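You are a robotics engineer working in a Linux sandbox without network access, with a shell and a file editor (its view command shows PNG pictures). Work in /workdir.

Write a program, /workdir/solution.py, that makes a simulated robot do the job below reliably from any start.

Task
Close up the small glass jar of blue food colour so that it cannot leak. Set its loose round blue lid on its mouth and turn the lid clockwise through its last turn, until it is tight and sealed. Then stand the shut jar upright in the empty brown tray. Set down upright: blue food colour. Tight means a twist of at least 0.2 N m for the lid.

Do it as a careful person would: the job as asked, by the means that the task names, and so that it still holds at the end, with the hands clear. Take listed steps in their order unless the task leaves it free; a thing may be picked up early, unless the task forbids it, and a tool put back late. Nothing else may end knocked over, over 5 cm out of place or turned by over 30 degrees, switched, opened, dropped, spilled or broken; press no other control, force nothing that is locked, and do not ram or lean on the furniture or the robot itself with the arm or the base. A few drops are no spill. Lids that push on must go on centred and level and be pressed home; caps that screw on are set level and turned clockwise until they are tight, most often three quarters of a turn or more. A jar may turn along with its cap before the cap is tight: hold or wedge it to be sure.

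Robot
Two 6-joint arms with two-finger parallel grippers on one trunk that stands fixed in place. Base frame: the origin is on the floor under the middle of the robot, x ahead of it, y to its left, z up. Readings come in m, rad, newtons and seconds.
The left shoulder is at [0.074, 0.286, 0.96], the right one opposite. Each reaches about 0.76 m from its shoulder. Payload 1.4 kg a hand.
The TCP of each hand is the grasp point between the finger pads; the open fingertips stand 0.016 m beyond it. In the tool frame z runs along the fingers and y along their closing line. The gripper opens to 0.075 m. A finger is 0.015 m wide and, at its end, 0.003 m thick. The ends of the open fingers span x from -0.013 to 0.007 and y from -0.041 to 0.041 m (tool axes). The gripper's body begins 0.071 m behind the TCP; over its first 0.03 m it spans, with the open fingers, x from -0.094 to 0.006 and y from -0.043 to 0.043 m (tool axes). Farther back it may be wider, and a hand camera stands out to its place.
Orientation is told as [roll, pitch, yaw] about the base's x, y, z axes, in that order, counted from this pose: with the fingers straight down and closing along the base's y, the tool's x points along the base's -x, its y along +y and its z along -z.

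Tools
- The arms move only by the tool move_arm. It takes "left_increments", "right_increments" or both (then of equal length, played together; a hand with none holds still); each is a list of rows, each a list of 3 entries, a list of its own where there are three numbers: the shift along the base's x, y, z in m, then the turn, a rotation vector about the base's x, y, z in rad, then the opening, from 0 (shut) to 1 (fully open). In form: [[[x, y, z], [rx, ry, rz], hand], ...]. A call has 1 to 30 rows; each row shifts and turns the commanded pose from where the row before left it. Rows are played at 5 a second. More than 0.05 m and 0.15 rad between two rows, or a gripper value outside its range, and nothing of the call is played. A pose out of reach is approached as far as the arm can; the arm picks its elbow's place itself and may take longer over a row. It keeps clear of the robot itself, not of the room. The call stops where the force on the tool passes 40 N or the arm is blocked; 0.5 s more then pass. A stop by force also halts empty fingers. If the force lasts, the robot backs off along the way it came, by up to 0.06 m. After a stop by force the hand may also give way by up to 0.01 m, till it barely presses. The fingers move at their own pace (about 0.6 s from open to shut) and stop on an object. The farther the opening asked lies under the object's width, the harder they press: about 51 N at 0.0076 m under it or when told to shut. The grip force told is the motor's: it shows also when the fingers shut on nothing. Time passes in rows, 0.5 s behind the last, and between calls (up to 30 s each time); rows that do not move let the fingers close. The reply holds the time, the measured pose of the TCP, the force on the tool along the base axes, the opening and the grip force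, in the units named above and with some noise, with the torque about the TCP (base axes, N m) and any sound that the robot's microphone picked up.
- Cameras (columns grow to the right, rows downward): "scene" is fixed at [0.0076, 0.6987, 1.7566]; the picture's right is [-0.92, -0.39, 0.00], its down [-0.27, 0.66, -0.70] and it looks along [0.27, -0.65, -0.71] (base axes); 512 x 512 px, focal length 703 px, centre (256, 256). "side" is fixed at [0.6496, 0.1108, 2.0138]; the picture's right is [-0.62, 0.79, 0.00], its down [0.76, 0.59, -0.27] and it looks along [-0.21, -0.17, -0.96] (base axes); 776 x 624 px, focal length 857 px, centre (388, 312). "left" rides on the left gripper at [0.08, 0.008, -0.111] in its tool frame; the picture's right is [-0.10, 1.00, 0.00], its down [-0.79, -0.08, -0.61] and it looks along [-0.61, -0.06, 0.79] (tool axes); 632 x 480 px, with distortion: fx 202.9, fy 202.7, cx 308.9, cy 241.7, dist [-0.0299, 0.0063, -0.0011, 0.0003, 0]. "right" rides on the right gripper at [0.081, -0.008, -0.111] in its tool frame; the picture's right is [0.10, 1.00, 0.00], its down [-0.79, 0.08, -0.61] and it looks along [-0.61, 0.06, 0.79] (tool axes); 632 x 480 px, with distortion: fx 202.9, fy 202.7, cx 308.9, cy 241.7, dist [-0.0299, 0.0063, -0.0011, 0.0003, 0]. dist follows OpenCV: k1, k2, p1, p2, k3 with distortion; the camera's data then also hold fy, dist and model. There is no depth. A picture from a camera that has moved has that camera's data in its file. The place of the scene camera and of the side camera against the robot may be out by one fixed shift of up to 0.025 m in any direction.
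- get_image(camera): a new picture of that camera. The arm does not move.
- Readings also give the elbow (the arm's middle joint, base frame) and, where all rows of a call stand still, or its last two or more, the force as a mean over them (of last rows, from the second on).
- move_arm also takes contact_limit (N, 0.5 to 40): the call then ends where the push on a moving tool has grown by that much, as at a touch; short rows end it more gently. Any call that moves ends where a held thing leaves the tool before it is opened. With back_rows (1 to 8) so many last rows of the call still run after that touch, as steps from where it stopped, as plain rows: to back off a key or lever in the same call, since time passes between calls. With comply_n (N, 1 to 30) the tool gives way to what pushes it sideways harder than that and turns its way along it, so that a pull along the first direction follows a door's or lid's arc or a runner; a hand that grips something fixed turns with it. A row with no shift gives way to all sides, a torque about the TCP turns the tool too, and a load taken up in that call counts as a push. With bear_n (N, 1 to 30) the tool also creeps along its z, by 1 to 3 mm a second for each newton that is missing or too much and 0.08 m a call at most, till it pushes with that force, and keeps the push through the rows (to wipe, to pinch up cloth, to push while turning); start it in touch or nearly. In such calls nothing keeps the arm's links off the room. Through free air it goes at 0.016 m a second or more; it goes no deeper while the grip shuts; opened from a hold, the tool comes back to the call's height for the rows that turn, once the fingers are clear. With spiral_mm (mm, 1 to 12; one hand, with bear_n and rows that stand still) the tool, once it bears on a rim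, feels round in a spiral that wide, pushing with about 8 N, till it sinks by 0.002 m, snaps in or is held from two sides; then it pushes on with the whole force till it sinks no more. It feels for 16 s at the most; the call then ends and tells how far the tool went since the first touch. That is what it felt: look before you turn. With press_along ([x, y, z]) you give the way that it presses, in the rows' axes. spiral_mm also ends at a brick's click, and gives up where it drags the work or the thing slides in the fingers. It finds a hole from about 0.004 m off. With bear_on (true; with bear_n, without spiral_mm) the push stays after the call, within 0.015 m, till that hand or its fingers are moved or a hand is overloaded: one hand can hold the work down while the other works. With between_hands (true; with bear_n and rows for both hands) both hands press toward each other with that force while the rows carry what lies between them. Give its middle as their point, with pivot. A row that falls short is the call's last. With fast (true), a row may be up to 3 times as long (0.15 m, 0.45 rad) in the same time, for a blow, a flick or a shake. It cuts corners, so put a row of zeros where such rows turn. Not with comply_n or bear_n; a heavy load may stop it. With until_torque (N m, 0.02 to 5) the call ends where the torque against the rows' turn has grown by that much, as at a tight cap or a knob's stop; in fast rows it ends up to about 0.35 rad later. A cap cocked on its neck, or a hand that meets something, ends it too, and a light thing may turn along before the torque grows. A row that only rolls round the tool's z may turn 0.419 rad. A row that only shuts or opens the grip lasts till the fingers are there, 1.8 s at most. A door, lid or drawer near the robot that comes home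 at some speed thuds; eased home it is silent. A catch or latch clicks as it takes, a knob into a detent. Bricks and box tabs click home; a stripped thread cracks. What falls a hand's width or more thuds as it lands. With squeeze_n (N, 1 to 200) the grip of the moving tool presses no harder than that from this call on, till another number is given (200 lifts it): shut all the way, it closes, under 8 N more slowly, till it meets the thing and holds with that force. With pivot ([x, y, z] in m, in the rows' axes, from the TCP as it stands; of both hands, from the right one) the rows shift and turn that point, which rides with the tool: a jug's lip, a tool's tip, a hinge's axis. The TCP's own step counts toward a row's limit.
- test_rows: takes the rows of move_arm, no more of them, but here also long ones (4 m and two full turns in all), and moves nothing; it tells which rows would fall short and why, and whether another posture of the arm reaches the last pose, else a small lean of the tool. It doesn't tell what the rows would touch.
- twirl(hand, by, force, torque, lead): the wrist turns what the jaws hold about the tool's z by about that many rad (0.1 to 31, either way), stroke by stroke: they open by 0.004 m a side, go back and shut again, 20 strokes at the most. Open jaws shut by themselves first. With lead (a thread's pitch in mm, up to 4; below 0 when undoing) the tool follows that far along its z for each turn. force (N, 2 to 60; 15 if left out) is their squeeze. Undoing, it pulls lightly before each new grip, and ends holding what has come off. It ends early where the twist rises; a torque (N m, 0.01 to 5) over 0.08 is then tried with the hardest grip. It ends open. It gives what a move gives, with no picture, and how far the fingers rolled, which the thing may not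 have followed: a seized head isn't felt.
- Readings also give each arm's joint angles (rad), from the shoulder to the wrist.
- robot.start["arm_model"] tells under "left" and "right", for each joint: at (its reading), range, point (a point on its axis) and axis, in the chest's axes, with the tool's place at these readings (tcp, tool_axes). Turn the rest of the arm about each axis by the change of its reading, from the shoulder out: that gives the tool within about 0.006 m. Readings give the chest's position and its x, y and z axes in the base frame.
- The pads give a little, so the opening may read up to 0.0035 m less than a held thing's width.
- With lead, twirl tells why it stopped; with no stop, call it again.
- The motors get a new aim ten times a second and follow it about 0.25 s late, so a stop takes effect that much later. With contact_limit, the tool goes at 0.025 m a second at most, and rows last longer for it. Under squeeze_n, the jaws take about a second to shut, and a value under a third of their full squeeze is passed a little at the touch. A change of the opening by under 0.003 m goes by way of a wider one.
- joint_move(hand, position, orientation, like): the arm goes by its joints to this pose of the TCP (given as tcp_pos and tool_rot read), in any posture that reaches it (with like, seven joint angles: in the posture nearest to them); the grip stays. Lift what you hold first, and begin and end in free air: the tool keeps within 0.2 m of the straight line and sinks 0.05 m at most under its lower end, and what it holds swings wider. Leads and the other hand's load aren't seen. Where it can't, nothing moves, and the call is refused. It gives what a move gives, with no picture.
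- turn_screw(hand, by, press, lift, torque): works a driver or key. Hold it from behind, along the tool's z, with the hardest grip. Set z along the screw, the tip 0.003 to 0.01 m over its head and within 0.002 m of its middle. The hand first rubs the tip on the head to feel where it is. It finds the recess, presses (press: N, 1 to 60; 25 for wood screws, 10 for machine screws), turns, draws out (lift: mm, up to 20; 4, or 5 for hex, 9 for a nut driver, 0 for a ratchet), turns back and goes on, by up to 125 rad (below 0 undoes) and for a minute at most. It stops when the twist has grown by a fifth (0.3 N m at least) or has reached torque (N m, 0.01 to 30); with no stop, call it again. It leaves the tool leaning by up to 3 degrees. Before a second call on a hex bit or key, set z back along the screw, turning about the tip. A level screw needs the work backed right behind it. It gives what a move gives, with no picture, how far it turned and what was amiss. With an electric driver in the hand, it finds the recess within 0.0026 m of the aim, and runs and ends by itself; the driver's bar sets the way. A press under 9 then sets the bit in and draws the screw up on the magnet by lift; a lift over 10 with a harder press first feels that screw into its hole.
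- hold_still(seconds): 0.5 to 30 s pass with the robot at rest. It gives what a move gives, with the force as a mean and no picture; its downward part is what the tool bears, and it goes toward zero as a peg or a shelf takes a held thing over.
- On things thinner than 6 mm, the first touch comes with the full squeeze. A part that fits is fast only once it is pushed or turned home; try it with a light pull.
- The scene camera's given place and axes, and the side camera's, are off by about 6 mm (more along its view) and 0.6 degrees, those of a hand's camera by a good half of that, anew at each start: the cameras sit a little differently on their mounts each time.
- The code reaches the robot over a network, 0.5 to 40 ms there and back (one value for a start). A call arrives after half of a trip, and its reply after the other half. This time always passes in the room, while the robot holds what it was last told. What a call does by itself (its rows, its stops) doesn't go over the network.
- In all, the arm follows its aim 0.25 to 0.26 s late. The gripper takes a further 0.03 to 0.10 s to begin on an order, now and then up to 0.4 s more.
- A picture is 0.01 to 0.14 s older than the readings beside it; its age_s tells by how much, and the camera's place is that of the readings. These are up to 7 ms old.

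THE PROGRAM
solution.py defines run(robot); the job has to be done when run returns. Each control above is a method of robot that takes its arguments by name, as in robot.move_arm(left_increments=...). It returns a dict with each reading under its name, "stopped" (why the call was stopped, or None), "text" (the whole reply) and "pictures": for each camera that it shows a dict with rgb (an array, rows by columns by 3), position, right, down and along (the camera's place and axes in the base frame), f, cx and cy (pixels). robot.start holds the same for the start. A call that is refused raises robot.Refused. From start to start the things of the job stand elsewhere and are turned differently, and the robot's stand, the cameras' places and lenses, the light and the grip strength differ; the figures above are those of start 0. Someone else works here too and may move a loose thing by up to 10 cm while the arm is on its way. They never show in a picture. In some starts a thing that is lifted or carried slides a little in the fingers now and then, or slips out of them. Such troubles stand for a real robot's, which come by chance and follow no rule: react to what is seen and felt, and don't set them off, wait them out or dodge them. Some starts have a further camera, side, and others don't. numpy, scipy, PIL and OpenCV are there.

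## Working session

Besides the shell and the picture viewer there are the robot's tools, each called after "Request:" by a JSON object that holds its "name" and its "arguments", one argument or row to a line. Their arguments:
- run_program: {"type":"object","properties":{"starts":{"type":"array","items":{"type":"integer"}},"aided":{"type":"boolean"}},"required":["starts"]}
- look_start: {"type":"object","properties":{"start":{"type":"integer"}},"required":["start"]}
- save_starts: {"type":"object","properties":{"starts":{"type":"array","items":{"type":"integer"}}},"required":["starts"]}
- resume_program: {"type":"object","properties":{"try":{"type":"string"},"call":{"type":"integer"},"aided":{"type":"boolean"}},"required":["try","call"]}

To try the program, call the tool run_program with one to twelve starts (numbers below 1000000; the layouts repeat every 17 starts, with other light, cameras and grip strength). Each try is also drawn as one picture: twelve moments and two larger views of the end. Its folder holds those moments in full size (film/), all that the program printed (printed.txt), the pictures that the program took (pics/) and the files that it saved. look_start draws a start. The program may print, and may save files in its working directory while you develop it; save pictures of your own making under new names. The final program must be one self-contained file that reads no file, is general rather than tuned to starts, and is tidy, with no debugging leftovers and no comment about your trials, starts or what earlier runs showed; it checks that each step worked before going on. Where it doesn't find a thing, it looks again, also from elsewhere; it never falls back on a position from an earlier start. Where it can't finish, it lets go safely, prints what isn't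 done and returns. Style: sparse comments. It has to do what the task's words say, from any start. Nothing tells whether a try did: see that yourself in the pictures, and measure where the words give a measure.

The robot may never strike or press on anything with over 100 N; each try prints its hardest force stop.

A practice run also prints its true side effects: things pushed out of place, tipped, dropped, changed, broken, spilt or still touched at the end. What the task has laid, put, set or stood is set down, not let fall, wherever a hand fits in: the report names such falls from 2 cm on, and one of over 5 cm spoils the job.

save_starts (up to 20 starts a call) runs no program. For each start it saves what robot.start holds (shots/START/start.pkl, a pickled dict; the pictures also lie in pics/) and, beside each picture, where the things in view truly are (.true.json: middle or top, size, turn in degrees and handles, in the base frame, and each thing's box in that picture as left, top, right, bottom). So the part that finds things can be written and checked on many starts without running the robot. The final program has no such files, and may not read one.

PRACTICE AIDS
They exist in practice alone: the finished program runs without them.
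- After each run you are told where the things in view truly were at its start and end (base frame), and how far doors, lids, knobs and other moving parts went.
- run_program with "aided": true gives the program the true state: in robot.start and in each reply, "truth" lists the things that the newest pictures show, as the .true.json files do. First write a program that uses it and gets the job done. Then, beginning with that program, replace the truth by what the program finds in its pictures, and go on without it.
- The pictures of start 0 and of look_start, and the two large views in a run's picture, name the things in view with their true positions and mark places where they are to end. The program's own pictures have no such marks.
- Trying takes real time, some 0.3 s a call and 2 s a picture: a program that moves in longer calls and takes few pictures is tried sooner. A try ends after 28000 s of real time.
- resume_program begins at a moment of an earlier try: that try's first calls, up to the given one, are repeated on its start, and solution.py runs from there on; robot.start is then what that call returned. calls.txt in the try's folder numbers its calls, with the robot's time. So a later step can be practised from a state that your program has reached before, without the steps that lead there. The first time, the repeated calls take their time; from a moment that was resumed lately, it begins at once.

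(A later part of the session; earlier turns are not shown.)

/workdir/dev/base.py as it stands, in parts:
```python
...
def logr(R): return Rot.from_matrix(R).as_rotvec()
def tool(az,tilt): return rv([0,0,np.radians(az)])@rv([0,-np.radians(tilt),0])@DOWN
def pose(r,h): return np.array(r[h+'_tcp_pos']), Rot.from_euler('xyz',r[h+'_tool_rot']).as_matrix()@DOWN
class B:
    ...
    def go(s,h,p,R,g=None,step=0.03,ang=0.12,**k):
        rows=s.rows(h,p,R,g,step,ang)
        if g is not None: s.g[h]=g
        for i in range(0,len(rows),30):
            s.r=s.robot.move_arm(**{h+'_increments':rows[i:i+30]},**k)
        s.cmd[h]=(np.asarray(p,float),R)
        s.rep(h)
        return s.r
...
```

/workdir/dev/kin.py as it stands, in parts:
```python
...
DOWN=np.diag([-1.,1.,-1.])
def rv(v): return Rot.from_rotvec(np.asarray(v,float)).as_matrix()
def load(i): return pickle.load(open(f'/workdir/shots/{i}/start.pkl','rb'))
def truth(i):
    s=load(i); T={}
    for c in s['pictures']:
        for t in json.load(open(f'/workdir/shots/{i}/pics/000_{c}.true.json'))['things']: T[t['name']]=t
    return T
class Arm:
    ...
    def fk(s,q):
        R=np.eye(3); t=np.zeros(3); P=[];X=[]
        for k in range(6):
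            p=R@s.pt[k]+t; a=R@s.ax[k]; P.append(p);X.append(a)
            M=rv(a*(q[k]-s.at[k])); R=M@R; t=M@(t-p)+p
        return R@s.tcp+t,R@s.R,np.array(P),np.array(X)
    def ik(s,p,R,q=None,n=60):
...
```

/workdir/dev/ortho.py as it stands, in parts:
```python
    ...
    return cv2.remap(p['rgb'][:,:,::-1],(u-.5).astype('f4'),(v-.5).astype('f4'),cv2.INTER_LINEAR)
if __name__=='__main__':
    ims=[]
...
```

Request:
{"name": "run_program", "arguments": {
  "starts": [0],
  "aided": true
}}

```text
start 0: the program ran to its end; ended at 32 s after 47 calls; force stops 0; side effects: none; picture: runs/002_start0/film.png
truly, at the start (base frame, m): blue food colour jar middle [0.51, -0.165, 0.81], turned -102.0 degrees; rack tray top [0.273, 0.127, 0.763], turned -153.0 degrees; spare tray middle [0.273, 0.127, 0.768], turned -153.0 degrees; lid middle [0.587, -0.177, 0.769], turned -45.0 degrees; leaf jelly middle [0.429, 0.379, 0.773]; hair tie middle [0.634, 0.076, 0.762]; leaf jelly middle [0.394, 0.395, 0.773]; leaf jelly middle [0.465, 0.373, 0.773]; tall cup middle [0.598, 0.258, 0.783], turned 156.0 degrees; leaf jelly middle [0.498, 0.357, 0.773]; dessert fork middle [0.263, 0.43, 0.767], turned -43.0 degrees; leaf jelly middle [0.532, 0.349, 0.773]
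truly, at the end (base frame, m): blue food colour jar middle [0.51, -0.165, 0.81], turned -102.0 degrees; rack tray top [0.273, 0.127, 0.763], turned -153.0 degrees; spare tray middle [0.273, 0.127, 0.768], turned -153.0 degrees; lid middle [0.587, -0.177, 0.769], turned -45.0 degrees; leaf jelly middle [0.429, 0.379, 0.773]; tall cup middle [0.598, 0.258, 0.783], turned 156.0 degrees; leaf jelly middle [0.394, 0.395, 0.773]; leaf jelly middle [0.465, 0.373, 0.773]; leaf jelly middle [0.498, 0.357, 0.773]; hair tie middle [0.634, 0.076, 0.762]; leaf jelly middle [0.532, 0.349, 0.773]; leaf jelly middle [0.44, 0.421, 0.773]; dessert fork middle [0.263, 0.43, 0.767], turned -43.0 degrees; leaf jelly middle [0.474, 0.416, 0.773]; leaf jelly middle [0.511, 0.398, 0.773]; leaf jelly middle [0.41, 0.443, 0.773]
38] err mm [ -7.1 -15.1   3.8] deg [ 0.9 -1.8 -0.9] F [-8.8, -3.9, -2.2] T [0.0, -0.11, 0.08] gap 0.075 0.1 None
t8.8 right at [ 0.5422 -0.1117  0.9547] err mm [ -7.8 -11.7   4.7] deg [ 1.8 -1.1 -1.5] F [-4.0, -0.1, -0.8] T [-0.04, -0.01, -0.08] gap 0.075 0.0 None
t10.4 right at [ 0.5714 -0.0657  0.8637] err mm [ -8.6 -15.7   3.7] deg [ 1.2 -1.  -1.1] F [-7.5, -5.0, -0.5] T [-0.03, -0.02, 0.03] gap 0.075 0.1 None
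t11.4 right at [ 0.5751 -0.0637  0.8079] err mm [ -4.9 -13.7   7.9] deg [ 1.6 -1.8 -1.1] F [1.1, 0.4, 2.9] T [-0.09, 0.14, 0.08] gap 0.075 0.1 None
t12.2 right at [ 0.5492 -0.067   0.7884] err mm [-10.8 -17.  -11.6] deg [ 0.6  0.4 -1.2] F [8.9, 4.0, -3.5] T [-0.02, 0.13, 0.0] gap 0.075 0.0 None
t12.9 right at [ 0.5538 -0.0443  0.8048] err mm [ -6.2 -14.3   4.8] deg [ 1.7 -1.8 -1.1] F [-3.7, -2.3, 1.0] T [0.0, -0.01, 0.07] gap 0.075 0.1 None
t13.9 right at [ 0.5511 -0.0622  0.7937] err mm [ -8.9 -12.2  -6.3] deg [ 1.  -0.6 -1.3] F [9.2, 6.0, -3.1] T [0.01, 0.09, -0.09] gap 0.075 0.0 None
t15.1 right at [ 0.5508 -0.0623  0.814 ] err mm [ -9.2 -12.3  -6. ] deg [ 1.4 -0.  -1. ] F [5.8, 2.6, -2.5] T [-0.03, 0.11, -0.02] gap 0.075 0.1 None
t16.7 right at [ 0.5532 -0.0618  0.9543] err mm [ -6.8 -11.8   4.3] deg [ 1.7 -1.9 -1.1] F [-8.3, -3.2, -2.7] T [0.03, -0.09, -0.04] gap 0.075 0.1 None
t19.4 right at [ 0.3457 -0.3123  0.971 ] err mm [ -4.3 -12.3   1. ] deg [-0.  -1.6 -1.4] F [5.2, 1.2, 2.1] T [-0.02, -0.03, -0.07] gap 0.075 0.0 None
t21.1 left at [0.3887 0.0482 0.9581] err mm [-61.3  -1.8   8.1] deg [-0.3 -0.7 10. ] F [0.7, -2.5, 1.0] T [0.02, -0.02, 0.05] gap 0.075 0.0 None
t22.9 left at [ 4.401e-01 -3.000e-04  9.222e-01] err mm [-59.9  -0.3   2.2] deg [-4.6  4.   8.6] F [5.4, -4.5, 0.8] T [-0.01, 0.09, 0.0] gap 0.075 0.0 None
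t24.3 left at [ 0.4709 -0.0393  0.8431] err mm [-59.1   0.7  13.1] deg [-6.4  3.5  7.1] F [-1.8, 1.9, 2.7] T [0.06, 0.12, -0.06] gap 0.075 0.0 None
t25.6 left at [ 0.4692 -0.0395  0.8307] err mm [-60.8   0.5   0.7] deg [-7.   5.3  4.9] F [3.4, -2.8, 0.9] T [0.05, 0.11, -0.07] gap 0.075 0.0 None
t27.1 left at [ 0.4675 -0.0433  0.8409] err mm [-62.5  -3.3  10.9] deg [-5.   7.3  4.8] F [-6.7, 2.9, 2.8] T [0.06, 0.08, 0.14] gap 0.075 0.0 None
t29.4 left at [ 0.4705 -0.0407  0.841 ] err mm [-59.5  -0.7  11. ] deg [-9.1  0.9  4.3] F [-2.6, 4.4, 3.8] T [0.05, 0.09, -0.09] gap 0.075 0.1 None
t31.6 left at [0.3365 0.0988 0.9496] err mm [-63.5  -1.2  -0.4] deg [-3.8  2.7  8.8] F [-3.2, 0.2, -3.4] T [-0.07, -0.1, 0.1] gap 0.075 0.1 None
```

```bash
cd /workdir; ls runs runs/002_start0 runs/002_start0/* | head -60 | tr '\n' ' '; head -c 4500 runs/002_start0/printed.txt; head -12 runs/002_start0/calls.txt | cut -c1-250
```

```text
runs/002_start0/calls.txt runs/002_start0/film.png runs/002_start0/log.pkl runs/002_start0/printed.txt runs/002_start0/solution.py  runs: 002_start0  runs/002_start0: calls.txt film film.png log.pkl pics printed.txt solution.py  runs/002_start0/film: 00_0s.png 01_5s.png 02_5s.png 03_10s.png 04_17s.png 05_20s.png 06_20s.png 07_26s.png 08_26s.png 09_32s.png 10_32s.png 11_32s.png  runs/002_start0/pics: 000_left.json 000_left.png 000_right.json 000_right.png 000_scene.json 000_scene.png 000_side.json 000_side.png 002_right.json 002_right.png 005_right.json 005_right.png 007_right.json 007_right.png 010_right.json 010_right.png 012_right.json 012_right.png 014_right.json 014_right.png 017_right.json 017_right.png 019_right.json 019_right.png 021_right.json 021_right.png 023_right.json /workdir/runs/002_start0 ['.link', 'solution.py', 'printed.txt', 'pics'] True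 ['Refused', 'start']
t1.2 right at [ 0.3983 -0.2015  0.9707] err mm [-1.7 -1.5  0.7] deg [ 0.  -0.  -0.7] F [-7.7, -1.7, -2.5] T [0.0, -0.02, -0.03] gap 0.075 0.0 None
dict_keys(['stopped', 'text', 'time_s', 'left_tcp_pos', 'left_tool_rot', 'left_ft_force', 'left_ft_torque', 'left_finger_gap', 'left_grasp_force', 'left_joint angles', 'left_elbow', 'right_tcp_pos', 'right_tool_rot', 'right_ft_force', 'right_ft_torque', 'right_finger_gap', 'right_grasp_force', 'right_joint angles', 'right_elbow', "right joints allow a turn about the tool's z of", 'chest position', 'chest axes', 'truth', 'pictures']) dict_keys([])
time_s: 1.2
left_tcp_pos: [0.2702, 0.0435, 0.9718]
left_tool_rot: [0.0, -0.007, -0.004]
left_ft_force: [0.2, -0.5, 0.8]
left_ft_torque: [0.02, -0.03, -0.04]
left_finger_gap: 0.075
left_grasp_force: 0.1
left_joint angles: [0.792, 0.34, 0.0, 1.457, 1.34, 1.576, 0.789]
left_elbow: [0.136, 0.2231, 1.209]
right_tcp_pos: [0.3983, -0.2015, 0.9707]
right_tool_rot: [0.0, -0.175, 0.25]
right_ft_force: [-7.7, -1.7, -2.5]
right_ft_torque: [0.0, -0.02, -0.03]
right_finger_gap: 0.075
right_grasp_force: 0.0
right_joint angles: [0.283, 0.314, 0.0, 1.482, 1.173, 1.576, 0.031]
right_elbow: [0.158, -0.2719, 1.2109]
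right joints allow a turn about the tool's z of: [2.094, -2.094]
chest position: [-0.0, -0.0, 0.96]
chest axes: [[1.0, 0.0, 0.0], [0.0, 1.0, 0.0], [0.0, 0.0, 1.0]]
dict_keys(['stopped', 'text', 'taken', 'truth', 'pictures'])
taken
{'stopped': None, 'text': 'right hand would fall short: row 1 (row 1: joint 4 at its end (1 is at the shoulder); short by 0.289 m and 0.0 rad; no clear posture reaches the last pose from here)', 'right hand would fall short': 'row 1 (row 1: joint 4 at its end (1 is at the shoulder); short by 0.289 m and 0.0 rad; no clear posture reaches the last pose from here)', 'truth': [{'name': 'blue food colour jar', 'centre': [0.51, -0.165, 0.81], 'size': [0.043, 0.043, 0.1], 'yaw': -102.0, 'tilt': 0, 'foot_top_z': [0.76, 0.86]}, {'name': 'rack tray', 'top': [0.273, 0.127, 0.763], 'size': [0.181, 0.262], 'yaw': -153.0}, {'name': 'spare tray', 'centre': [0.273, 0.127, 0.768], 'size': [0.211, 0.292, 0.017], 'yaw': -153.0, 'tilt': 0, 'foot_top_z': [0.76, 0.777]}, {'name': 'lid', 'centre': [0.587, -0.177, 0.769], 'size': [0.039, 0.039, 0.018], 'yaw': -45.0, 'tilt': 0, 'foot_top_z': [0.76, 0.778]}, {'name': 'leaf jelly', 'centre': [0.429, 0.379, 0.773], 'corners': [[0.445, 0.385, 0.763], [0.421, 0.404, 0.773], [0.413, 0.375, 0.763], [0.437, 0.355, 0.773]], 'top_z': 0.782}, {'name': 'hair tie', 'centre': [0.634, 0.076, 0.762], 'corners': [[0.66, 0.074, 0.762], [0.632, 0.101, 0.762], [0.607, 0.077, 0.762], [0.636, 0.049, 0.762]], 'top_z': 0.762}, {'name': 'leaf jelly', 'centre': [0.394, 0.395, 0.773], 'corners': [[0.397, 0.421, 0.773], [0.378, 0.397, 0.763], [0.392, 0.37, 0.773], [0.411, 0.394, 0.763]], 'top_z': 0.782}, {'name': 'leaf jelly', 'centre': [0.465, 0.373, 0.773], 'corners': [[0.481, 0.375, 0.763], [0.462, 0.398, 0.773], [0.449, 0.371, 0.763], [0.468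, 0.348, 0.773]], 'top_z': 0.782}, {'name': 'tall cup', 'centre': [0.598, 0.258, 0.783], 'size': [0.046, 0.045, 0.125], 'yaw': 156.0, 'tilt': 89, 'foot_top_z': [0.755, 0.811]}, {'name': 'leaf jelly', 'centre': [0.498, 0.357, 0.773], 'corners': [[0.514, 0.361, 0.763], [0.493, 0.383, 0.773], [0.482, 0.355, 0.763], [0.502, 0.333, 0.773]], 'top_z': 0.782}, {'name': 'dessert fork', 'centre': [0.263, 0.43, 0.767], 'size': [0.128, 0.016, 0.008], 'yaw': -43.0, 'tilt': 0, 'foot_top_z': [0.763, 0.77]}, {'name': 'hair tie', 'centre': [0.7, 0.038, 0.762], 'corners': [[0.725, 0.036, 0.762], [0.698, 0.064, 0.762], [0.673, 0.04, 0.762], [0.701, 0.011, 0.762]], 'top_z': 0.762}, {'name': 'leaf jelly', 'centre': [0.532, 0.349, 0.773], 'corners': [[0.548, 0.35, 0.763], [0.532, 0.375, 0.773], [0.516, 0.349, 0.763], [0.532, 0.324, 0.773]], 'top_z': 0.782}], 'pictures': {}}
t2.6 right at [ 0.4425 -0.1138  0.9539] err mm [ -7.5 -13.8   3.9] deg [ 0.6 -1.9 -1.4] F [-7.8, -4.7, -2.7] T [0.01, -0.05, 0.03] gap 0.075 0.0 None
t3.9 right at [ 0.443  -0.1143  0.9484] err mm [ -7.  -14.3  -1.6] deg [ 0.7 -0.8 -1.3] F [6.7, 4.0, 1.6] T [-0.03, 0.03, 0.04] gap 0.075 0.1 None
t5.3 right at [ 0.539  -0.1135  0.9525] err mm [-11.  -13.5   2.5] deg [ 1.  -0.9 -1.2] F [-6.2, -0.9, -2.2] T [-0.05, 0.11, -0.1] gap 0.075 0.0 None
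t6.6 right at [ 0.5429 -0.1151  0.9538] err mm [ -7.1 -15.1   3.8] deg [ 0.9 -1.8 -0.9]1 1.2 s move_arm
2 1.2 s get_image
3 1.3 s test_rows
4 2.6 s move_arm
5 2.6 s get_image
6 3.9 s move_arm
7 3.9 s get_image
8 5.3 s move_arm
9 5.3 s get_image
10 6.6 s move_arm
11 6.7 s get_image
12 8.8 s move_arm
```

```bash
cd /workdir; cat > dev/sheet.py <<'E'
import sys,cv2,numpy as np,glob
def sheet(files,out,cols=3,w=480,crop=None):
    ims=[]
    for f in files:
        im=cv2.imread(f) if isinstance(f,str) else f
        if crop: im=im[crop[1]:crop[3],crop[0]:crop[2]]
        h=int(w*0.76) if not crop else int(w*im.shape[0]/im.shape[1])
        s=min(w/im.shape[1],h/im.shape[0]); im=cv2.resize(im,None,fx=s,fy=s,interpolation=cv2.INTER_AREA if s<1 else cv2.INTER_CUBIC)
        c=np.zeros((h,w,3),np.uint8); c[:min(h,im.shape[0]),:min(w,im.shape[1])]=im[:h,:w]
        if isinstance(f,str): cv2.putText(c,f.split('/')[-1][:-4],(3,14),0,0.5,(0,255,255),1)
        ims.append(c)
    while len(ims)%cols: ims.append(0*ims[0])
    cv2.imwrite(out,np.vstack([np.hstack(ims[k:k+cols]) for k in range(0,len(ims),cols)]))
if __name__=='__main__':
    d=sys.argv[1]; cols=int(sys.argv[2]); w=int(sys.argv[3]); crop=None; a=sys.argv[4:]
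    if a and a[0].startswith('c='): crop=list(map(int,a[0][2:].split(','))); a=a[1:]
    fs=[]
    for p in a: fs+=sorted(glob.glob(f'/workdir/runs/{d}*/pics/{p}*.png'))
    sheet(fs,'/workdir/v/s.png',cols,w,crop)
E
ls runs/002_start0/pics/*.png | xargs -n1 basename | tr '\n' ' '; python3 dev/sheet.py 002 3 520 007 010 019 027 040 041
```

```text
000_left.png 000_right.png 000_scene.png 000_side.png 002_right.png 005_right.png 007_right.png 010_right.png 012_right.png 014_right.png 017_right.png 019_right.png 021_right.png 023_right.png 025_right.png 027_right.png 030_right.png 032_right.png 033_side.png 034_scene.png 036_left.png 038_left.png 040_left.png 043_left.png 044_scene.png 045_side.png 047_left.png 049_left.png 052_left.png 
```

View /workdir/v/s.png

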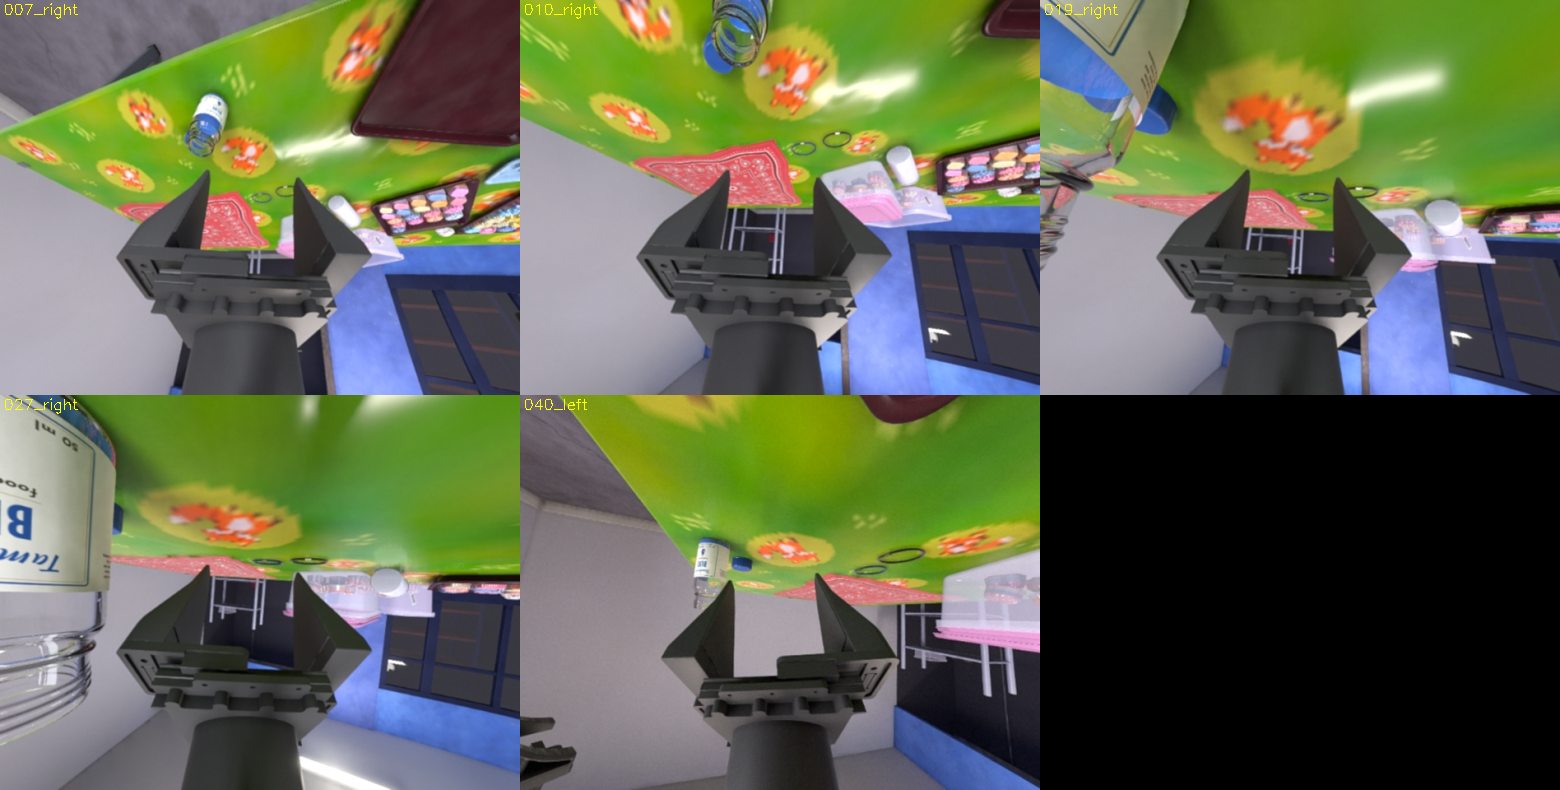

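```bash
cd /workdir/dev; cat > chk.py <<'E'
from kin import *
def proj(p,X):
    D=np.asarray(X)-p['position']; d=D@p['along']; x=D@p['right']/d; y=D@p['down']/d
    return np.stack([p['cx']+p['f']*x,p['cy']+p['f']*y],-1)
def ray(p,u,v): return p['along']+p['right']*(u-p['cx'])/p['f']+p['down']*(v-p['cy'])/p['f']
for i in range(17):
    s=load(i); T=truth(i); out=[]
    if 'lid' not in T: continue
    c=np.array(T['lid']['centre'])
    for cam in ['scene','side']:
        p=s['pictures'][cam]; hsv=cv2.cvtColor(p['rgb'],cv2.COLOR_RGB2HSV)
        m=((hsv[...,0]>98)&(hsv[...,0]<125)&(hsv[...,1]>70)).astype('u1')
        n,l,st,ce=cv2.connectedComponentsWithStats(m)
        uv=proj(p,c); k=min((k for k in range(1,n) if st[k,4]>80),key=lambda k:np.linalg.norm(ce[k]-uv))
        d=ray(p,*(ce[k]+.5)); X=p['position']+d*(c[2]-p['position'][2])/d[2]
        box=[t['box'] for t in json.load(open(f'/workdir/shots/{i}/pics/000_{cam}.true.json'))['things'] if t['name']=='lid']
        out.append((((X-c)*1e3).round(0)[:2], (np.array(box[0]).reshape(2,2).mean(0)-ce[k]-.5).round(1) if box else None))
    print(i,*out)
E
python3 chk.py
```

```text
0 (array([ 10., -15.]), array([0.2, 0.4])) (array([ 16., -17.]), array([0.7, 0.4]))
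1 (array([ 5., 24.]), array([0.1, 0.4])) (array([-3.,  8.]), array([0.9, 0.1]))
2 (array([-6., -4.]), array([-0.5,  0.6])) (array([-7., 13.]), array([0.2, 0.2]))
3 (array([14.,  6.]), array([0.1, 2.1])) (array([8., 4.]), array([-0.8,  0.4]))
4 (array([5., 1.]), array([-0.1,  0.4])) (array([  5., -17.]), array([-0. , -0.1]))
6 (array([-10.,  -4.]), array([ 1.1, -1. ])) (array([-14.,  -1.]), array([ 0.2, -0.1]))
7 (array([  6., -29.]), array([0.5, 0.1])) (array([ -3., -14.]), array([ 0.5, -0.5]))
8 (array([  5., -27.]), array([-0.5,  1.3])) (array([  2., -12.]), array([-0.5, -0.4]))
9 (array([ 11., -17.]), array([0.3, 0.3])) (array([ 18., -10.]), array([-0.5,  0.4]))
11 (array([ 8., 19.]), array([0.3, 0.5])) (array([12., 23.]), array([ 0.6, -0.1]))
12 (array([13.,  4.]), array([-0. , -0.1])) (array([21.,  2.]), array([ 0.6, -0.3]))
13 (array([ 4., -7.]), array([ 0.2, -0.3])) (array([  3., -17.]), array([0.4, 0.1]))
15 (array([-13., -14.]), array([-0.6,  1.1])) (array([-6., -6.]), array([ 0.1, -0.2]))
16 (array([ -5., -13.]), array([0.2, 0.1])) (array([-12., -13.]), array([ 0.5, -0.3]))
```

```bash
cd /workdir/dev; cat > vis.py <<'E'
from kin import *
from scipy.optimize import least_squares
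class Cam:
    def __init__(s,p):
        s.rgb=p['rgb']; s.p=np.array(p['position'],float)
        U,_,V=np.linalg.svd(np.array([p['right'],p['down'],p['along']],float).T); s.R=U@V
        s.f=np.array([p['f'],p.get('fy',p['f'])]); s.c=np.array([p['cx'],p['cy']])-0.5
        s.dist=np.array(p.get('dist',np.zeros(5)),float)
    def proj(s,X,p=None,R=None):
        D=(np.asarray(X)-(s.p if p is None else p))@(s.R if R is None else R)
        z=np.maximum(D[...,2],1e-4); x=np.clip(D[...,0]/z,-3,3); y=np.clip(D[...,1]/z,-3,3)
        k1,k2,p1,p2,k3=s.dist; r=x*x+y*y; g=1+r*(k1+r*(k2+r*k3))
        return np.stack([x*g+2*p1*x*y+p2*(r+2*x*x),y*g+p1*(r+2*y*y)+2*p2*x*y],-1)*s.f+s.c
    def ray(s,uv):
        uv=np.asarray(uv,float); K=np.array([[s.f[0],0,s.c[0]],[0,s.f[1],s.c[1]],[0,0,1]])
        n=cv2.undistortPoints(uv.reshape(-1,1,2),K,s.dist).reshape(uv.shape)
        return np.concatenate([n,np.ones(uv.shape[:-1]+(1,))],-1)@s.R.T
    def hit(s,uv,z):
        d=s.ray(uv); return s.p+d*((z-s.p[2])/d[...,2])[...,None]
RES=0.002; X0,Y0=0.1,-0.5; N=500
G=np.stack(np.meshgrid(X0+RES*np.arange(N),Y0+RES*np.arange(N),[0.76],indexing='ij'),-1)[:,:,0]
def ortho(c,hand=False):
    uv=c.proj(G).astype('f4')
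    im=cv2.remap(c.rgb,uv[...,0],uv[...,1],cv2.INTER_LINEAR)
    h,w=c.rgb.shape[:2]
    ok=(uv[...,0]>1)&(uv[...,0]<w-2)&(uv[...,1]>1)&(uv[...,1]<h-2)
    a=np.gradient(uv,axis=0); b=np.gradient(uv,axis=1)
    ok&=np.abs(a[...,0]*b[...,1]-a[...,1]*b[...,0])>0.12
    return im,ok
def feat(im):
    f=im.astype('f4')+8; f=np.log(f)
    g=np.dstack([f[...,0]-f[...,1],f[...,1]-f[...,2]*0.5-f[...,0]*0.5*0])
    g=np.dstack([f[...,0]-f[...,1],0.5*f[...,1]])
    return cv2.GaussianBlur(g,(0,0),0.8)-cv2.GaussianBlur(g,(0,0),6)
def align(c,M,Mok,pts,verbose=False):
    for rad,H in ((28,14),(8,12),(4,12)):
        im,ok=ortho(c); F=feat(im); A=[];B=[]
        for j,i in pts:
            if min(i,j)<H+rad or max(i,j)>=N-H-rad: continue
            if ok[i-H:i+H+1,j-H:j+H+1].mean()<0.9: continue
            s=cv2.matchTemplate(F[i-H-rad:i+H+rad+1,j-H-rad:j+H+rad+1],M[i-H:i+H+1,j-H:j+H+1],cv2.TM_CCOEFF_NORMED)
            a,b=np.unravel_index(s.argmax(),s.shape)
            if s[a,b]<0.6 or min(a,b)==0 or max(a,b)==2*rad: continue
            da=(s[a-1,b]-s[a+1,b])/(2*(s[a-1,b]-2*s[a,b]+s[a+1,b])); db=(s[a,b-1]-s[a,b+1])/(2*(s[a,b-1]-2*s[a,b]+s[a,b+1]))
            A.append(G[i,j]); B.append(c.proj(G[i,j]+RES*np.array([a+da-rad,b+db-rad,0])))
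        A=np.array(A);B=np.array(B)
        if len(A)<6: return None
        def res(x): return np.r_[(c.proj(A,c.p+x[:3],rv(x[3:])@c.R)-B).ravel(),x[:3]/0.05,x[3:]/0.3]
        x=np.zeros(6)
        for fs in ((8,3,1) if rad>10 else (2,0.7)): x=least_squares(res,x,loss='cauchy',f_scale=fs).x
        e=np.linalg.norm(res(x)[:-6].reshape(-1,2),axis=1)
        c.p=c.p+x[:3]; c.R=rv(x[3:])@c.R
    return len(A),int((e<1.5).sum()),round(float(np.median(e)),2)
def mkmap(c):
    im,ok=ortho(c); hsv=cv2.cvtColor(im,cv2.COLOR_RGB2HSV)
    cloth=ok&(hsv[...,1]>70)&(hsv[...,2]>80)&((hsv[...,0]<70)|(hsv[...,0]>170))
    cloth=cv2.morphologyEx(cloth.astype('u1'),cv2.MORPH_CLOSE,np.ones((7,7)))
    cloth=cv2.erode(cloth,np.ones((25,25)))
    M=feat(im); g=cv2.cornerMinEigenVal(M[...,0].copy(),15)+cv2.cornerMinEigenVal(M[...,1].copy(),15)
    g*=cloth
    mx=cv2.dilate(g,np.ones((9,9))); pts=np.argwhere((g==mx)&(g>np.percentile(g[cloth>0],45)))[:,::-1]
    return im,M,cloth,pts
E
cat > cal1.py <<'E'
from vis import *
import sys,glob
L=pickle.load(open(glob.glob(f'/workdir/runs/{sys.argv[1]}*/log.pkl')[0],'rb'))
side=[Cam(r['pictures'][c]) for c,r,_ in L['log'] if c=='side'][0]
# shift the side camera so that the lid lands on its true place
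lid=[t for t in L['start']['truth'] if t['name']=='lid'][0]['centre']
hsv=cv2.cvtColor(side.rgb,cv2.COLOR_RGB2HSV); m=((hsv[...,0]>98)&(hsv[...,0]<125)&(hsv[...,1]>70)).astype('u1')
n,l,st,ce=cv2.connectedComponentsWithStats(m); uv=side.proj(lid); k=min((k for k in range(1,n) if st[k,4]>80),key=lambda k:np.linalg.norm(ce[k]-uv))
side.p-=side.hit(ce[k],lid[2])-lid
im,M,ok,pts=mkmap(side); print(len(pts))
np.set_printoptions(suppress=True,precision=1,linewidth=200)
for h,r,st in L['log']:
    if h in('side','scene'): continue
    c=Cam(r['pictures'][h]); p0,R0=c.p.copy(),c.R.copy()
    q=align(c,M,ok,pts)
    tcp=np.array(st[h+'_tcp_pos']); Rt=Rot.from_euler('xyz',st[h+'_tool_rot']).as_matrix()@DOWN
    dR=c.R@R0.T; t=c.p+dR@(tcp-p0)
    w=Rot.from_matrix(dR).as_rotvec()
    print(h,np.round(tcp*1e3),q,'dtcp',(t-tcp)*1e3,'rot',np.degrees(w),'tool',np.degrees(Rt.T@w),'q',np.round(np.degrees(st[h+'_joint angles']))[[0,1,3,4,5,6]])
E
python3 cal1.py 002
```

```text
70
right [ 398. -202.  971.] (34, 31, 0.25) dtcp [2.2 0.  3.9] rot [-2.3  0.3 -0.1] tool [ 2.1  0.9 -0.2] q [16. 18. 85. 67. 90.  2.]
right [ 442. -114.  954.] (37, 33, 0.19) dtcp [3.2 1.9 3.2] rot [-2.5 -0.2  0.2] tool [ 2.3  0.9 -0.3] q [26. 48. 43. 88. 90.  2.]
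right [ 443. -114.  948.] (41, 36, 0.22) dtcp [1.6 1.4 2.7] rot [-2.4  0.2 -0.4] tool [ 2.1  1.1 -0.4] q [26. 24. 82. 52. 91.  2.]
right [ 539. -114.  952.] (46, 43, 0.22) dtcp [-0.2  4.2  2.5] rot [-2.2  0.6 -0.7] tool [ 1.9  1.4 -0.4] q [21. 31. 76. 37. 88. -2.]
right [ 543. -115.  954.] (43, 42, 0.21) dtcp [1.4 1.9 3.6] rot [-2.   0.3 -0.8] tool [ 2.1  0.3 -0.6] q [ 24.  33.  73.  40. 104.  21.]
right [ 542. -112.  955.] (45, 43, 0.36) dtcp [-1.4  4.1  0.2] rot [-2.3  0.5 -0.6] tool [ 1.1  2.1 -0.1] q [ 17.  36.  68.  45.  69. -30.]
right [571. -66. 864.] (34, 33, 0.29) dtcp [1.2 2.2 1.4] rot [-2.2  0.6 -0.9] tool [ 2.   1.4 -0.3] q [25. 46. 72. 26. 90.  1.]
right [575. -64. 808.] (22, 22, 0.38) dtcp [0.8 1.7 1.4] rot [-2.2  0.6 -1.1] tool [ 2.1  1.4 -0.2] q [25. 51. 76. 16. 90.  1.]
right [549. -67. 788.] (14, 12, 0.72) dtcp [-1.2  1.6 -1.3] rot [-2.3  0.9 -0.6] tool [ 1.8  1.7 -0.4] q [25. 49. 84. 12. 90.  2.]
right [554. -44. 805.] (19, 18, 0.54) dtcp [1.  2.1 1.4] rot [-2.1  0.4 -1. ] tool [ 2.   1.2 -0.2] q [28. 49. 81. 13. 92.  3.]
right [551. -62. 794.] (16, 12, 0.4) dtcp [-0.3  4.6  0.2] rot [-2.1  0.5 -0.6] tool [ 1.8  1.3 -0.5] q [26. 49. 83. 12. 91.  2.]
right [551. -62. 814.] (15, 12, 0.6) dtcp [-0.5  4.1 -0.6] rot [-1.9  0.9 -1.3] tool [ 1.9  1.5 -0.4] q [ 26.  40. 108. -23.  91.   2.]
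right [553. -62. 954.] (42, 41, 0.21) dtcp [0.4 5.2 2.6] rot [-2.2  0.4 -0.7] tool [ 1.9  1.3 -0.6] q [26. 39. 64. 40. 91.  2.]
right [ 346. -312.  971.] (31, 30, 0.27) dtcp [ 0.9 -0.4  3.5] rot [-1.9  0.9  0.2] tool [ 1.8  0.8 -0.6] q [ -2.   2. 104.  63.  90.  -1.]
left [389.  48. 958.] (24, 19, 0.52) dtcp [-5.6  4.8  1.7] rot [ 0.7 -0.2  3.3] tool [-0.8  0.  -3.3] q [36. 45. 47. 87. 90. 16.]
left [440.  -0. 922.] (28, 27, 0.34) dtcp [-4.8  9.4 -2.3] rot [-0.8  1.2  2.8] tool [-0.5  0.4 -3.1] q [38. 26. 89. 30. 91. 13.]
left [471. -39. 843.] (22, 22, 0.45) dtcp [-3.4  9.5 -3. ] rot [-1.1  1.7  2.4] tool [-0.5  0.7 -3. ] q [39. 36. 99. -1. 93. 13.]
left [469. -40. 831.] (12, 10, 0.5) dtcp [-3.3  7.7 -4.2] rot [-1.5  2.5  2. ] tool [-0.7  1.  -3.3] q [ 40.  36. 117. -34.  95.  12.]
left [468. -43. 841.] None dtcp [ 0. -0.  0.] rot [0. 0. 0.] tool [0. 0. 0.] q [ 33.  36. 113. -29.  67.  -3.]
left [470. -41. 841.] (15, 13, 0.49) dtcp [-1.2  5.9 -4.3] rot [-1.9  0.6  1.7] tool [-0.7  0.2 -2.6] q [ 47.  37. 111. -25. 122.  29.]
left [336.  99. 950.] (24, 23, 0.3) dtcp [-6.1  5.7 -0.9] rot [-0.4  0.7  3. ] tool [-0.9  0.2 -3. ] q [ 35.  -2. 116.  36.  90.  10.]
```

```bash
cd /workdir; python3 - <<'E'
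import cv2,numpy as np
a=cv2.imread('runs/002_start0/pics/044_scene.png')[100:400,80:400]
b=cv2.imread('runs/002_start0/pics/045_side.png')[250:550,260:580]
c=cv2.imread('shots/2/pics/000_scene.png')[30:330,192:512]
cv2.imwrite('v/s.png',cv2.resize((255*(np.hstack([a,b,c])/255.)**0.6).astype('u1'),None,fx=1.7,fy=1.7,interpolation=cv2.INTER_CUBIC))
E
```

```text
(no output)
```

View /workdir/v/s.png

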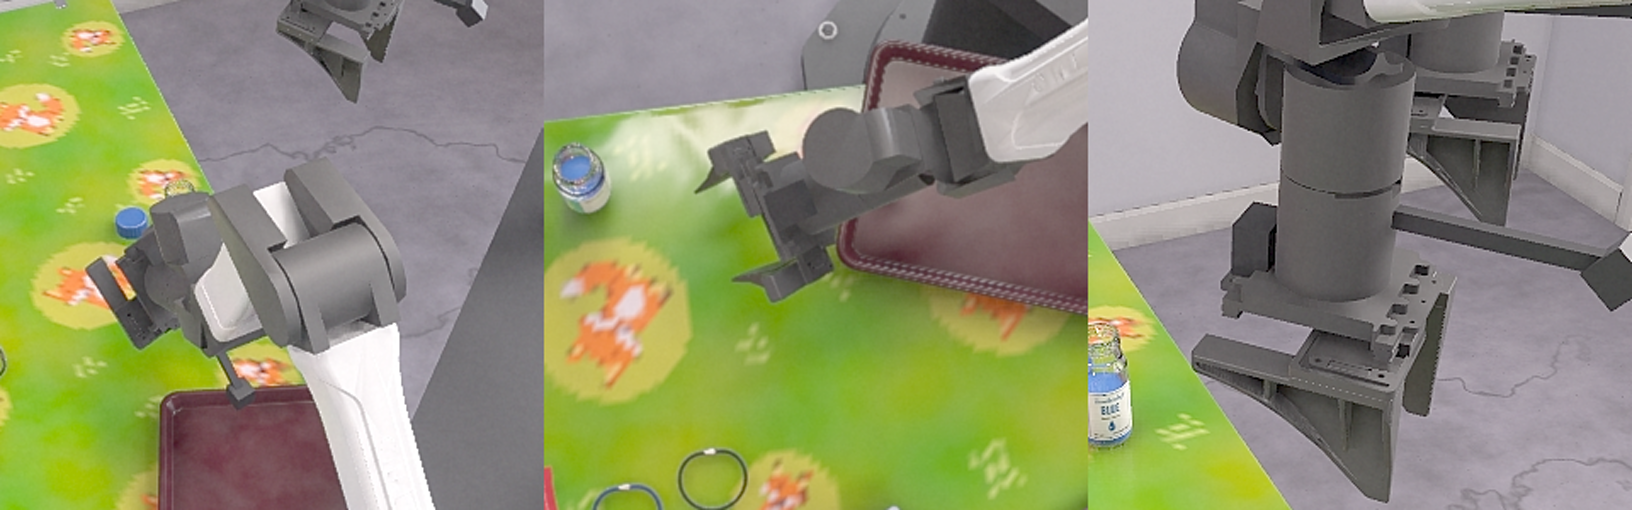

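```bash
cd /workdir; cat dev/base.py > solution.py; cat >> solution.py <<'E'
def run(robot):
    b=B(robot)
    J=np.array([0.53,-0.03,0.76])
    def seq(h,ps):
        rows=[];p0,R0=b.cmd[h]
        for p,R,g in ps:
            rows.append([(p-p0).tolist(),logr(R@R0.T).tolist(),g]); p0,R0=p,R
        return rows
    for laz,lt,lh in [(-35,45,.035),(-35,55,.04),(-35,65,.05),(-60,55,.04),(-60,65,.05),(-80,55,.04),(-80,65,.05),(-60,80,.075)]:
        print('left',laz,lt,lh)
        L=J+[0,0,lh]; RL=tool(laz,lt)
        for rt in [20,30,40,50]:
            out=[]
            for raz in [-10,10,30,50,70,90]:
                P=J+[0,0,0.095]; RR=tool(raz,rt)
                r=robot.test_rows(left_increments=seq('left',[(L,RL,0.57),(L,RL,0.57),(L,RL,0.57)]),right_increments=seq('right',[(b.cmd['right'][0],RR,0.62),(P-0.09*RR[:,2],RR,0.62),(P,RR,0.62)]))
                t=r['text']
                import re
                m=re.findall(r'short by ([\d.]+) m',t)
                out.append('ok' if not m else ('J' if 'joint' in t else 'C')+','.join(m))
                if (rt,raz)==(30,30): txt=t
            print('  ',rt,out)
        print(txt[:300])
E
```

```text
(no output)
```

Request:
{"name": "run_program", "arguments": {
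  "starts": [0]
}}

```text
start 0: the program ran to its end; ended at 6 s after 192 calls; force stops 0; side effects: none; picture: runs/003_start0/film.png
truly, at the start (base frame, m): blue food colour jar middle [0.51, -0.165, 0.81], turned -102.0 degrees; rack tray top [0.273, 0.127, 0.763], turned -153.0 degrees; spare tray middle [0.273, 0.127, 0.768], turned -153.0 degrees; lid middle [0.587, -0.177, 0.769], turned -45.0 degrees; leaf jelly middle [0.429, 0.379, 0.773]; hair tie middle [0.634, 0.076, 0.762]; leaf jelly middle [0.394, 0.395, 0.773]; leaf jelly middle [0.465, 0.373, 0.773]; tall cup middle [0.598, 0.258, 0.783], turned 156.0 degrees; leaf jelly middle [0.498, 0.357, 0.773]; dessert fork middle [0.263, 0.43, 0.767], turned -43.0 degrees; leaf jelly middle [0.532, 0.349, 0.773]
truly, at the end (base frame, m): blue food colour jar middle [0.51, -0.165, 0.81], turned -102.0 degrees; rack tray top [0.273, 0.127, 0.763], turned -153.0 degrees; spare tray middle [0.273, 0.127, 0.768], turned -153.0 degrees; lid middle [0.587, -0.177, 0.769], turned -45.0 degrees; leaf jelly middle [0.429, 0.379, 0.773]; hair tie middle [0.634, 0.076, 0.762]; leaf jelly middle [0.394, 0.395, 0.773]; leaf jelly middle [0.465, 0.373, 0.773]; tall cup middle [0.598, 0.258, 0.783], turned 156.0 degrees; leaf jelly middle [0.498, 0.357, 0.773]; dessert fork middle [0.263, 0.43, 0.767], turned -43.0 degrees; leaf jelly middle [0.532, 0.349, 0.773]
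2: the arm would meet the other arm; short by 0.055 m and 0.0 rad; another posture of the arm reaches the last pose)
left -35 55 0.04
   20 ['C0.076', 'C0.074', 'C0.072', 'C0.061', 'C0.04', 'J0.032']
   30 ['C0.073', 'C0.064', 'C0.05', 'C0.032', 'C0.007', 'C0.078']
   40 ['C0.07', 'C0.051', 'C0.029', 'C0.008', 'C0.075', 'C0.056']
   50 ['C0.062', 'C0.034', 'C0.008', 'C0.074', 'C0.047', 'C0.009']
right hand would fall short: row 2, 3 (row 2: the arm would meet the other arm; short by 0.05 m and 0.0 rad; another posture of the arm reaches the last pose)
left -35 65 0.05
   20 ['C0.065', 'C0.043', 'C0.017', 'ok', 'J0.003', 'J0.032']
   30 ['C0.062', 'C0.037', 'C0.009', 'ok', 'C0.058', 'C0.049']
   40 ['C0.06', 'C0.036', 'C0.01', 'ok', 'ok', 'ok']
   50 ['C0.059', 'C0.029', 'C0.091', 'ok', 'ok', 'ok']
right hand would fall short: row 2, 3 (row 2: the arm would meet the other arm; short by 0.009 m and 0.0 rad; another posture of the arm reaches the last pose)
left -60 55 0.04
   20 ['C0.028', 'C0.027', 'C0.022', 'C0.013', 'J0.005', 'J0.032']
   30 ['C0.027', 'C0.016', 'C0.089', 'C0.074', 'C0.048', 'C0.009']
   40 ['C0.02', 'C0.089', 'C0.067', 'C0.04', 'C0.006', 'ok']
   50 ['C0.014', 'C0.069', 'C0.039', 'C0.007', 'ok', 'ok']
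right hand would fall short: row 3 (row 3: the arm would meet the other arm; short by 0.089 m and 0.0 rad; another posture of the arm reaches the last pose)
left -60 65 0.05
   20 ['C0.009', 'ok', 'ok', 'C0.07', 'J0.005', 'J0.032']
   30 ['C0.008', 'ok', 'ok', 'C0.046', 'ok', 'ok']
   40 ['C0.007', 'ok', 'ok', 'ok', 'ok', 'ok']
   50 ['C0.089', 'ok', 'ok', 'ok', 'ok', 'ok']
every row is in reach
left -80 55 0.04
   20 ['J0.005', 'C0.088', 'C0.085', 'C0.065', 'J0.006', 'J0.032']
   30 ['C0.074', 'C0.067', 'C0.049', 'C0.021', 'ok', 'ok']
   40 ['C0.059', 'C0.036', 'C0.015', 'ok', 'ok', 'ok']
   50 ['C0.036', 'C0.008', 'ok', 'ok', 'ok', 'ok']
right hand would fall short: row 3 (row 3: the arm would meet the other arm; short by 0.049 m and 0.0 rad; another posture of the arm reaches the last pose)
left -80 65 0.05
   20 ['J0.004', 'ok', 'C0.056', 'C0.017', 'J0.004', 'J0.031']
   30 ['ok', 'ok', 'ok', 'ok', 'ok', 'ok']
   40 ['ok', 'ok', 'ok', 'ok', 'ok', 'ok']
   50 ['ok', 'ok', 'ok', 'ok', 'ok', 'ok']
every row is in reach
left -60 80 0.075
   20 ['J0.004', 'ok', 'ok', 'ok', 'J0.004', 'J0.031']
   30 ['ok', 'ok', 'ok', 'ok', 'ok', 'ok']
   40 ['ok', 'ok', 'ok', 'ok', 'ok', 'ok']
   50 ['ok', 'ok', 'ok', 'ok', 'ok', 'ok']
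every row is in reach
```

```bash
cd /workdir; (cat dev/base.py; sed -n '/^class Arm/,/return q,np.linalg/p' dev/kin.py) > dev/base2.py; cat dev/base2.py > solution.py; cat >> solution.py <<'E'
def run(robot):
    np.set_printoptions(suppress=True,precision=2,linewidth=200)
    b=B(robot); a=Arm(robot.start,'right'); h='right'
    b.rep=lambda h:None
    P=np.array([0.55,-0.08,0.92]); R=tool(25,35)
    b.go(h,P,R)
    def show(tag):
        q=np.array(b.r[h+'_joint angles'])[[0,1,3,4,5,6]]
        p,Rm=pose(b.r,h); qm,_=a.ik(p,Rm,q); qc,_=a.ik(*b.cmd[h],q)
        print(tag,'pos',(p-P)*1e3,'cmd-q',np.degrees(qc-qm),'q-read',np.degrees(qm-q).round(1)[:0],'F',b.r[h+'_ft_force'])
    show('a')
    b.r=robot.hold_still(seconds=1.0); show('hold')
    for ax in (2,1):
        d=np.zeros(3)
        for s in [1]*4+[-1]*10+[1]*6:
            d[ax]+=s*0.002; b.go(h,P+d,R); show('%d %3d'%(ax,d[ax]*1e3))
    q0,_=a.ik(P,R,np.array(b.r[h+'_joint angles'])[[0,1,3,4,5,6]])
    for s in (1,-1,1,-1):
        p,Rr,_,_=a.fk(q0+s*np.radians(3)*np.array([1,1,1,1,1,1])*np.array([1,-1,1,1,1,1])); b.go(h,p,Rr); show('big%d'%s)
        b.go(h,P,R); show('back')
E
```

```text
(no output)
```

Request:
{"name": "run_program", "arguments": {
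  "starts": [9],
  "aided": true
}}

```text
start 9: the program ran to its end; ended at 42 s after 50 calls; force stops 0; side effects: none; picture: runs/004_start9/film.png
truly, at the start (base frame, m): blue food colour jar middle [0.448, -0.031, 0.81], turned 155.0 degrees; rack tray top [0.2, 0.227, 0.763], turned 40.0 degrees; spare tray middle [0.2, 0.227, 0.768], turned 40.0 degrees; lid middle [0.552, -0.141, 0.769], turned -45.0 degrees; leaf jelly middle [0.394, 0.414, 0.773]; leaf jelly middle [0.359, 0.43, 0.773]; tall cup middle [0.563, 0.293, 0.783], turned 156.0 degrees; leaf jelly middle [0.43, 0.408, 0.773]; leaf jelly middle [0.463, 0.393, 0.773]; leaf jelly middle [0.497, 0.384, 0.773]; hair tie middle [0.599, 0.111, 0.762]; leaf jelly middle [0.404, 0.456, 0.773]; dessert fork middle [0.228, 0.465, 0.767], turned -43.0 degrees; leaf jelly middle [0.439, 0.451, 0.773]; leaf jelly middle [0.475, 0.433, 0.773]; leaf jelly middle [0.375, 0.478, 0.773]
truly, at the end (base frame, m): blue food colour jar middle [0.448, -0.031, 0.81], turned 155.0 degrees; rack tray top [0.2, 0.227, 0.763], turned 40.0 degrees; lid middle [0.552, -0.141, 0.769], turned -45.0 degrees; hair tie crimp middle [0.583, 0.095, 0.762], turned -45.0 degrees; hair tie middle [0.665, 0.073, 0.762]; hair tie middle [0.599, 0.111, 0.762]; spare tray middle [0.2, 0.227, 0.768], turned 40.0 degrees; leaf jelly middle [0.394, 0.414, 0.773]; leaf jelly middle [0.359, 0.43, 0.773]; tall cup middle [0.563, 0.293, 0.783], turned 156.0 degrees; leaf jelly middle [0.43, 0.408, 0.773]; leaf jelly middle [0.463, 0.393, 0.773]; leaf jelly middle [0.497, 0.384, 0.773]; leaf jelly middle [0.404, 0.456, 0.773]; dessert fork middle [0.228, 0.465, 0.767], turned -43.0 degrees; leaf jelly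 middle [0.439, 0.451, 0.773]

1   8 pos [0.6 6.5 3.7] cmd-q [ 0.18  0.65 -0.47  0.4   0.11  0.32] q-read [] F [-9.3, -5.1, -3.3]
1   6 pos [0.8 6.1 3.8] cmd-q [ 0.    0.44 -0.1   0.24 -0.05  0.08] q-read [] F [-5.6, -2.7, -1.3]
1   4 pos [1.1 5.4 4.1] cmd-q [-0.12  0.35  0.07  0.27 -0.13 -0.03] q-read [] F [1.1, 0.6, 0.6]
1   2 pos [1.7 4.  4. ] cmd-q [-0.17  0.04  0.61 -0.06 -0.22 -0.16] q-read [] F [1.3, -0.1, 0.8]
1   0 pos [1.3 3.2 2.9] cmd-q [-0.29 -0.08  0.57  0.03 -0.21 -0.3 ] q-read [] F [2.8, 1.9, 1.0]
1  -2 pos [0.3 0.5 0.3] cmd-q [-0.31 -0.31  0.58 -0.25 -0.33 -0.31] q-read [] F [3.3, 2.1, 1.4]
1  -4 pos [-0.5 -2.1 -2.2] cmd-q [-0.32 -0.5   0.48 -0.36 -0.46 -0.32] q-read [] F [3.6, 2.4, 0.9]
1  -6 pos [-0.1 -3.6 -2.9] cmd-q [-0.36 -0.66  0.59 -0.3  -0.48 -0.35] q-read [] F [4.2, 1.8, 1.6]
1  -8 pos [-0.9 -6.4 -5.5] cmd-q [-0.29 -0.84  0.45 -0.39 -0.4  -0.3 ] q-read [] F [5.8, 3.6, 0.9]
1 -10 pos [-1.  -8.4 -6.8] cmd-q [-0.31 -0.97  0.4  -0.33 -0.44 -0.35] q-read [] F [5.4, 1.7, 0.1]
1 -12 pos [ -0.8 -10.5  -7.4] cmd-q [-0.3  -1.12  0.56 -0.44 -0.47 -0.39] q-read [] F [6.0, 3.3, 1.1]
1 -10 pos [ -1.  -10.1  -7.6] cmd-q [-0.12 -0.93  0.2  -0.28 -0.34 -0.2 ] q-read [] F [-0.7, 0.9, -0.9]
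1  -8 pos [-1.5 -9.  -7.6] cmd-q [-0.05 -0.68 -0.24 -0.04 -0.29 -0.04] q-read [] F [1.6, 0.4, -0.8]
1  -6 pos [-1.6 -8.2 -7.2] cmd-q [ 0.1  -0.47 -0.5   0.07 -0.15  0.08] q-read [] F [-1.8, -1.5, -1.8]
1  -4 pos [-0.1 -6.5 -4.3] cmd-q [ 0.2  -0.22 -0.47  0.29 -0.07  0.25] q-read [] F [-2.2, -2.8, -2.1]
1  -2 pos [ 0.6 -4.1 -2. ] cmd-q [ 0.2  -0.08 -0.28  0.25  0.01  0.34] q-read [] F [-4.0, -2.9, -2.8]
1   0 pos [ 0.4 -1.8 -0.2] cmd-q [ 0.2   0.2  -0.42  0.34  0.13  0.34] q-read [] F [3.4, 0.4, 0.0]
big1 pos [-27.2   9.6  -2.6] cmd-q [ 0.17 -0.87  0.11  0.62  0.32  0.26] q-read [] F [5.5, 2.1, -0.7]
back pos [-2.2  1.2  3.6] cmd-q [-0.32  0.48  0.03 -0.49 -0.47 -0.51] q-read [] F [-8.4, -3.2, -0.9]
big-1 pos [ 27.1 -11.4  -0.2] cmd-q [-0.31  0.4   0.04 -0.55 -0.65 -0.29] q-read [] F [3.2, 1.6, 0.6]
back pos [ 2.  -0.5 -9.1] cmd-q [ 0.19 -1.02 -0.24  0.91  0.32  0.57] q-read [] F [3.4, 0.4, -0.7]
big1 pos [-26.5   9.9  -2.3] cmd-q [ 0.2  -0.94  0.25  0.67  0.39  0.2 ] q-read [] F [8.5, 3.8, 2.0]
back pos [-2.5  0.7  3.1] cmd-q [-0.23  0.59 -0.27 -0.31 -0.31 -0.53] q-read [] F [-7.3, -3.5, -1.9]
big-1 pos [ 26.7 -10.9  -0.7] cmd-q [-0.37  0.38 -0.01 -0.54 -0.62 -0.24] q-read [] F [-9.7, -3.1, -1.2]
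back pos [ 2.9  0.7 -7.7] cmd-q [ 0.07 -1.24  0.43  0.54  0.09  0.14] q-read [] F [5.8, 1.9, 0.0]
```

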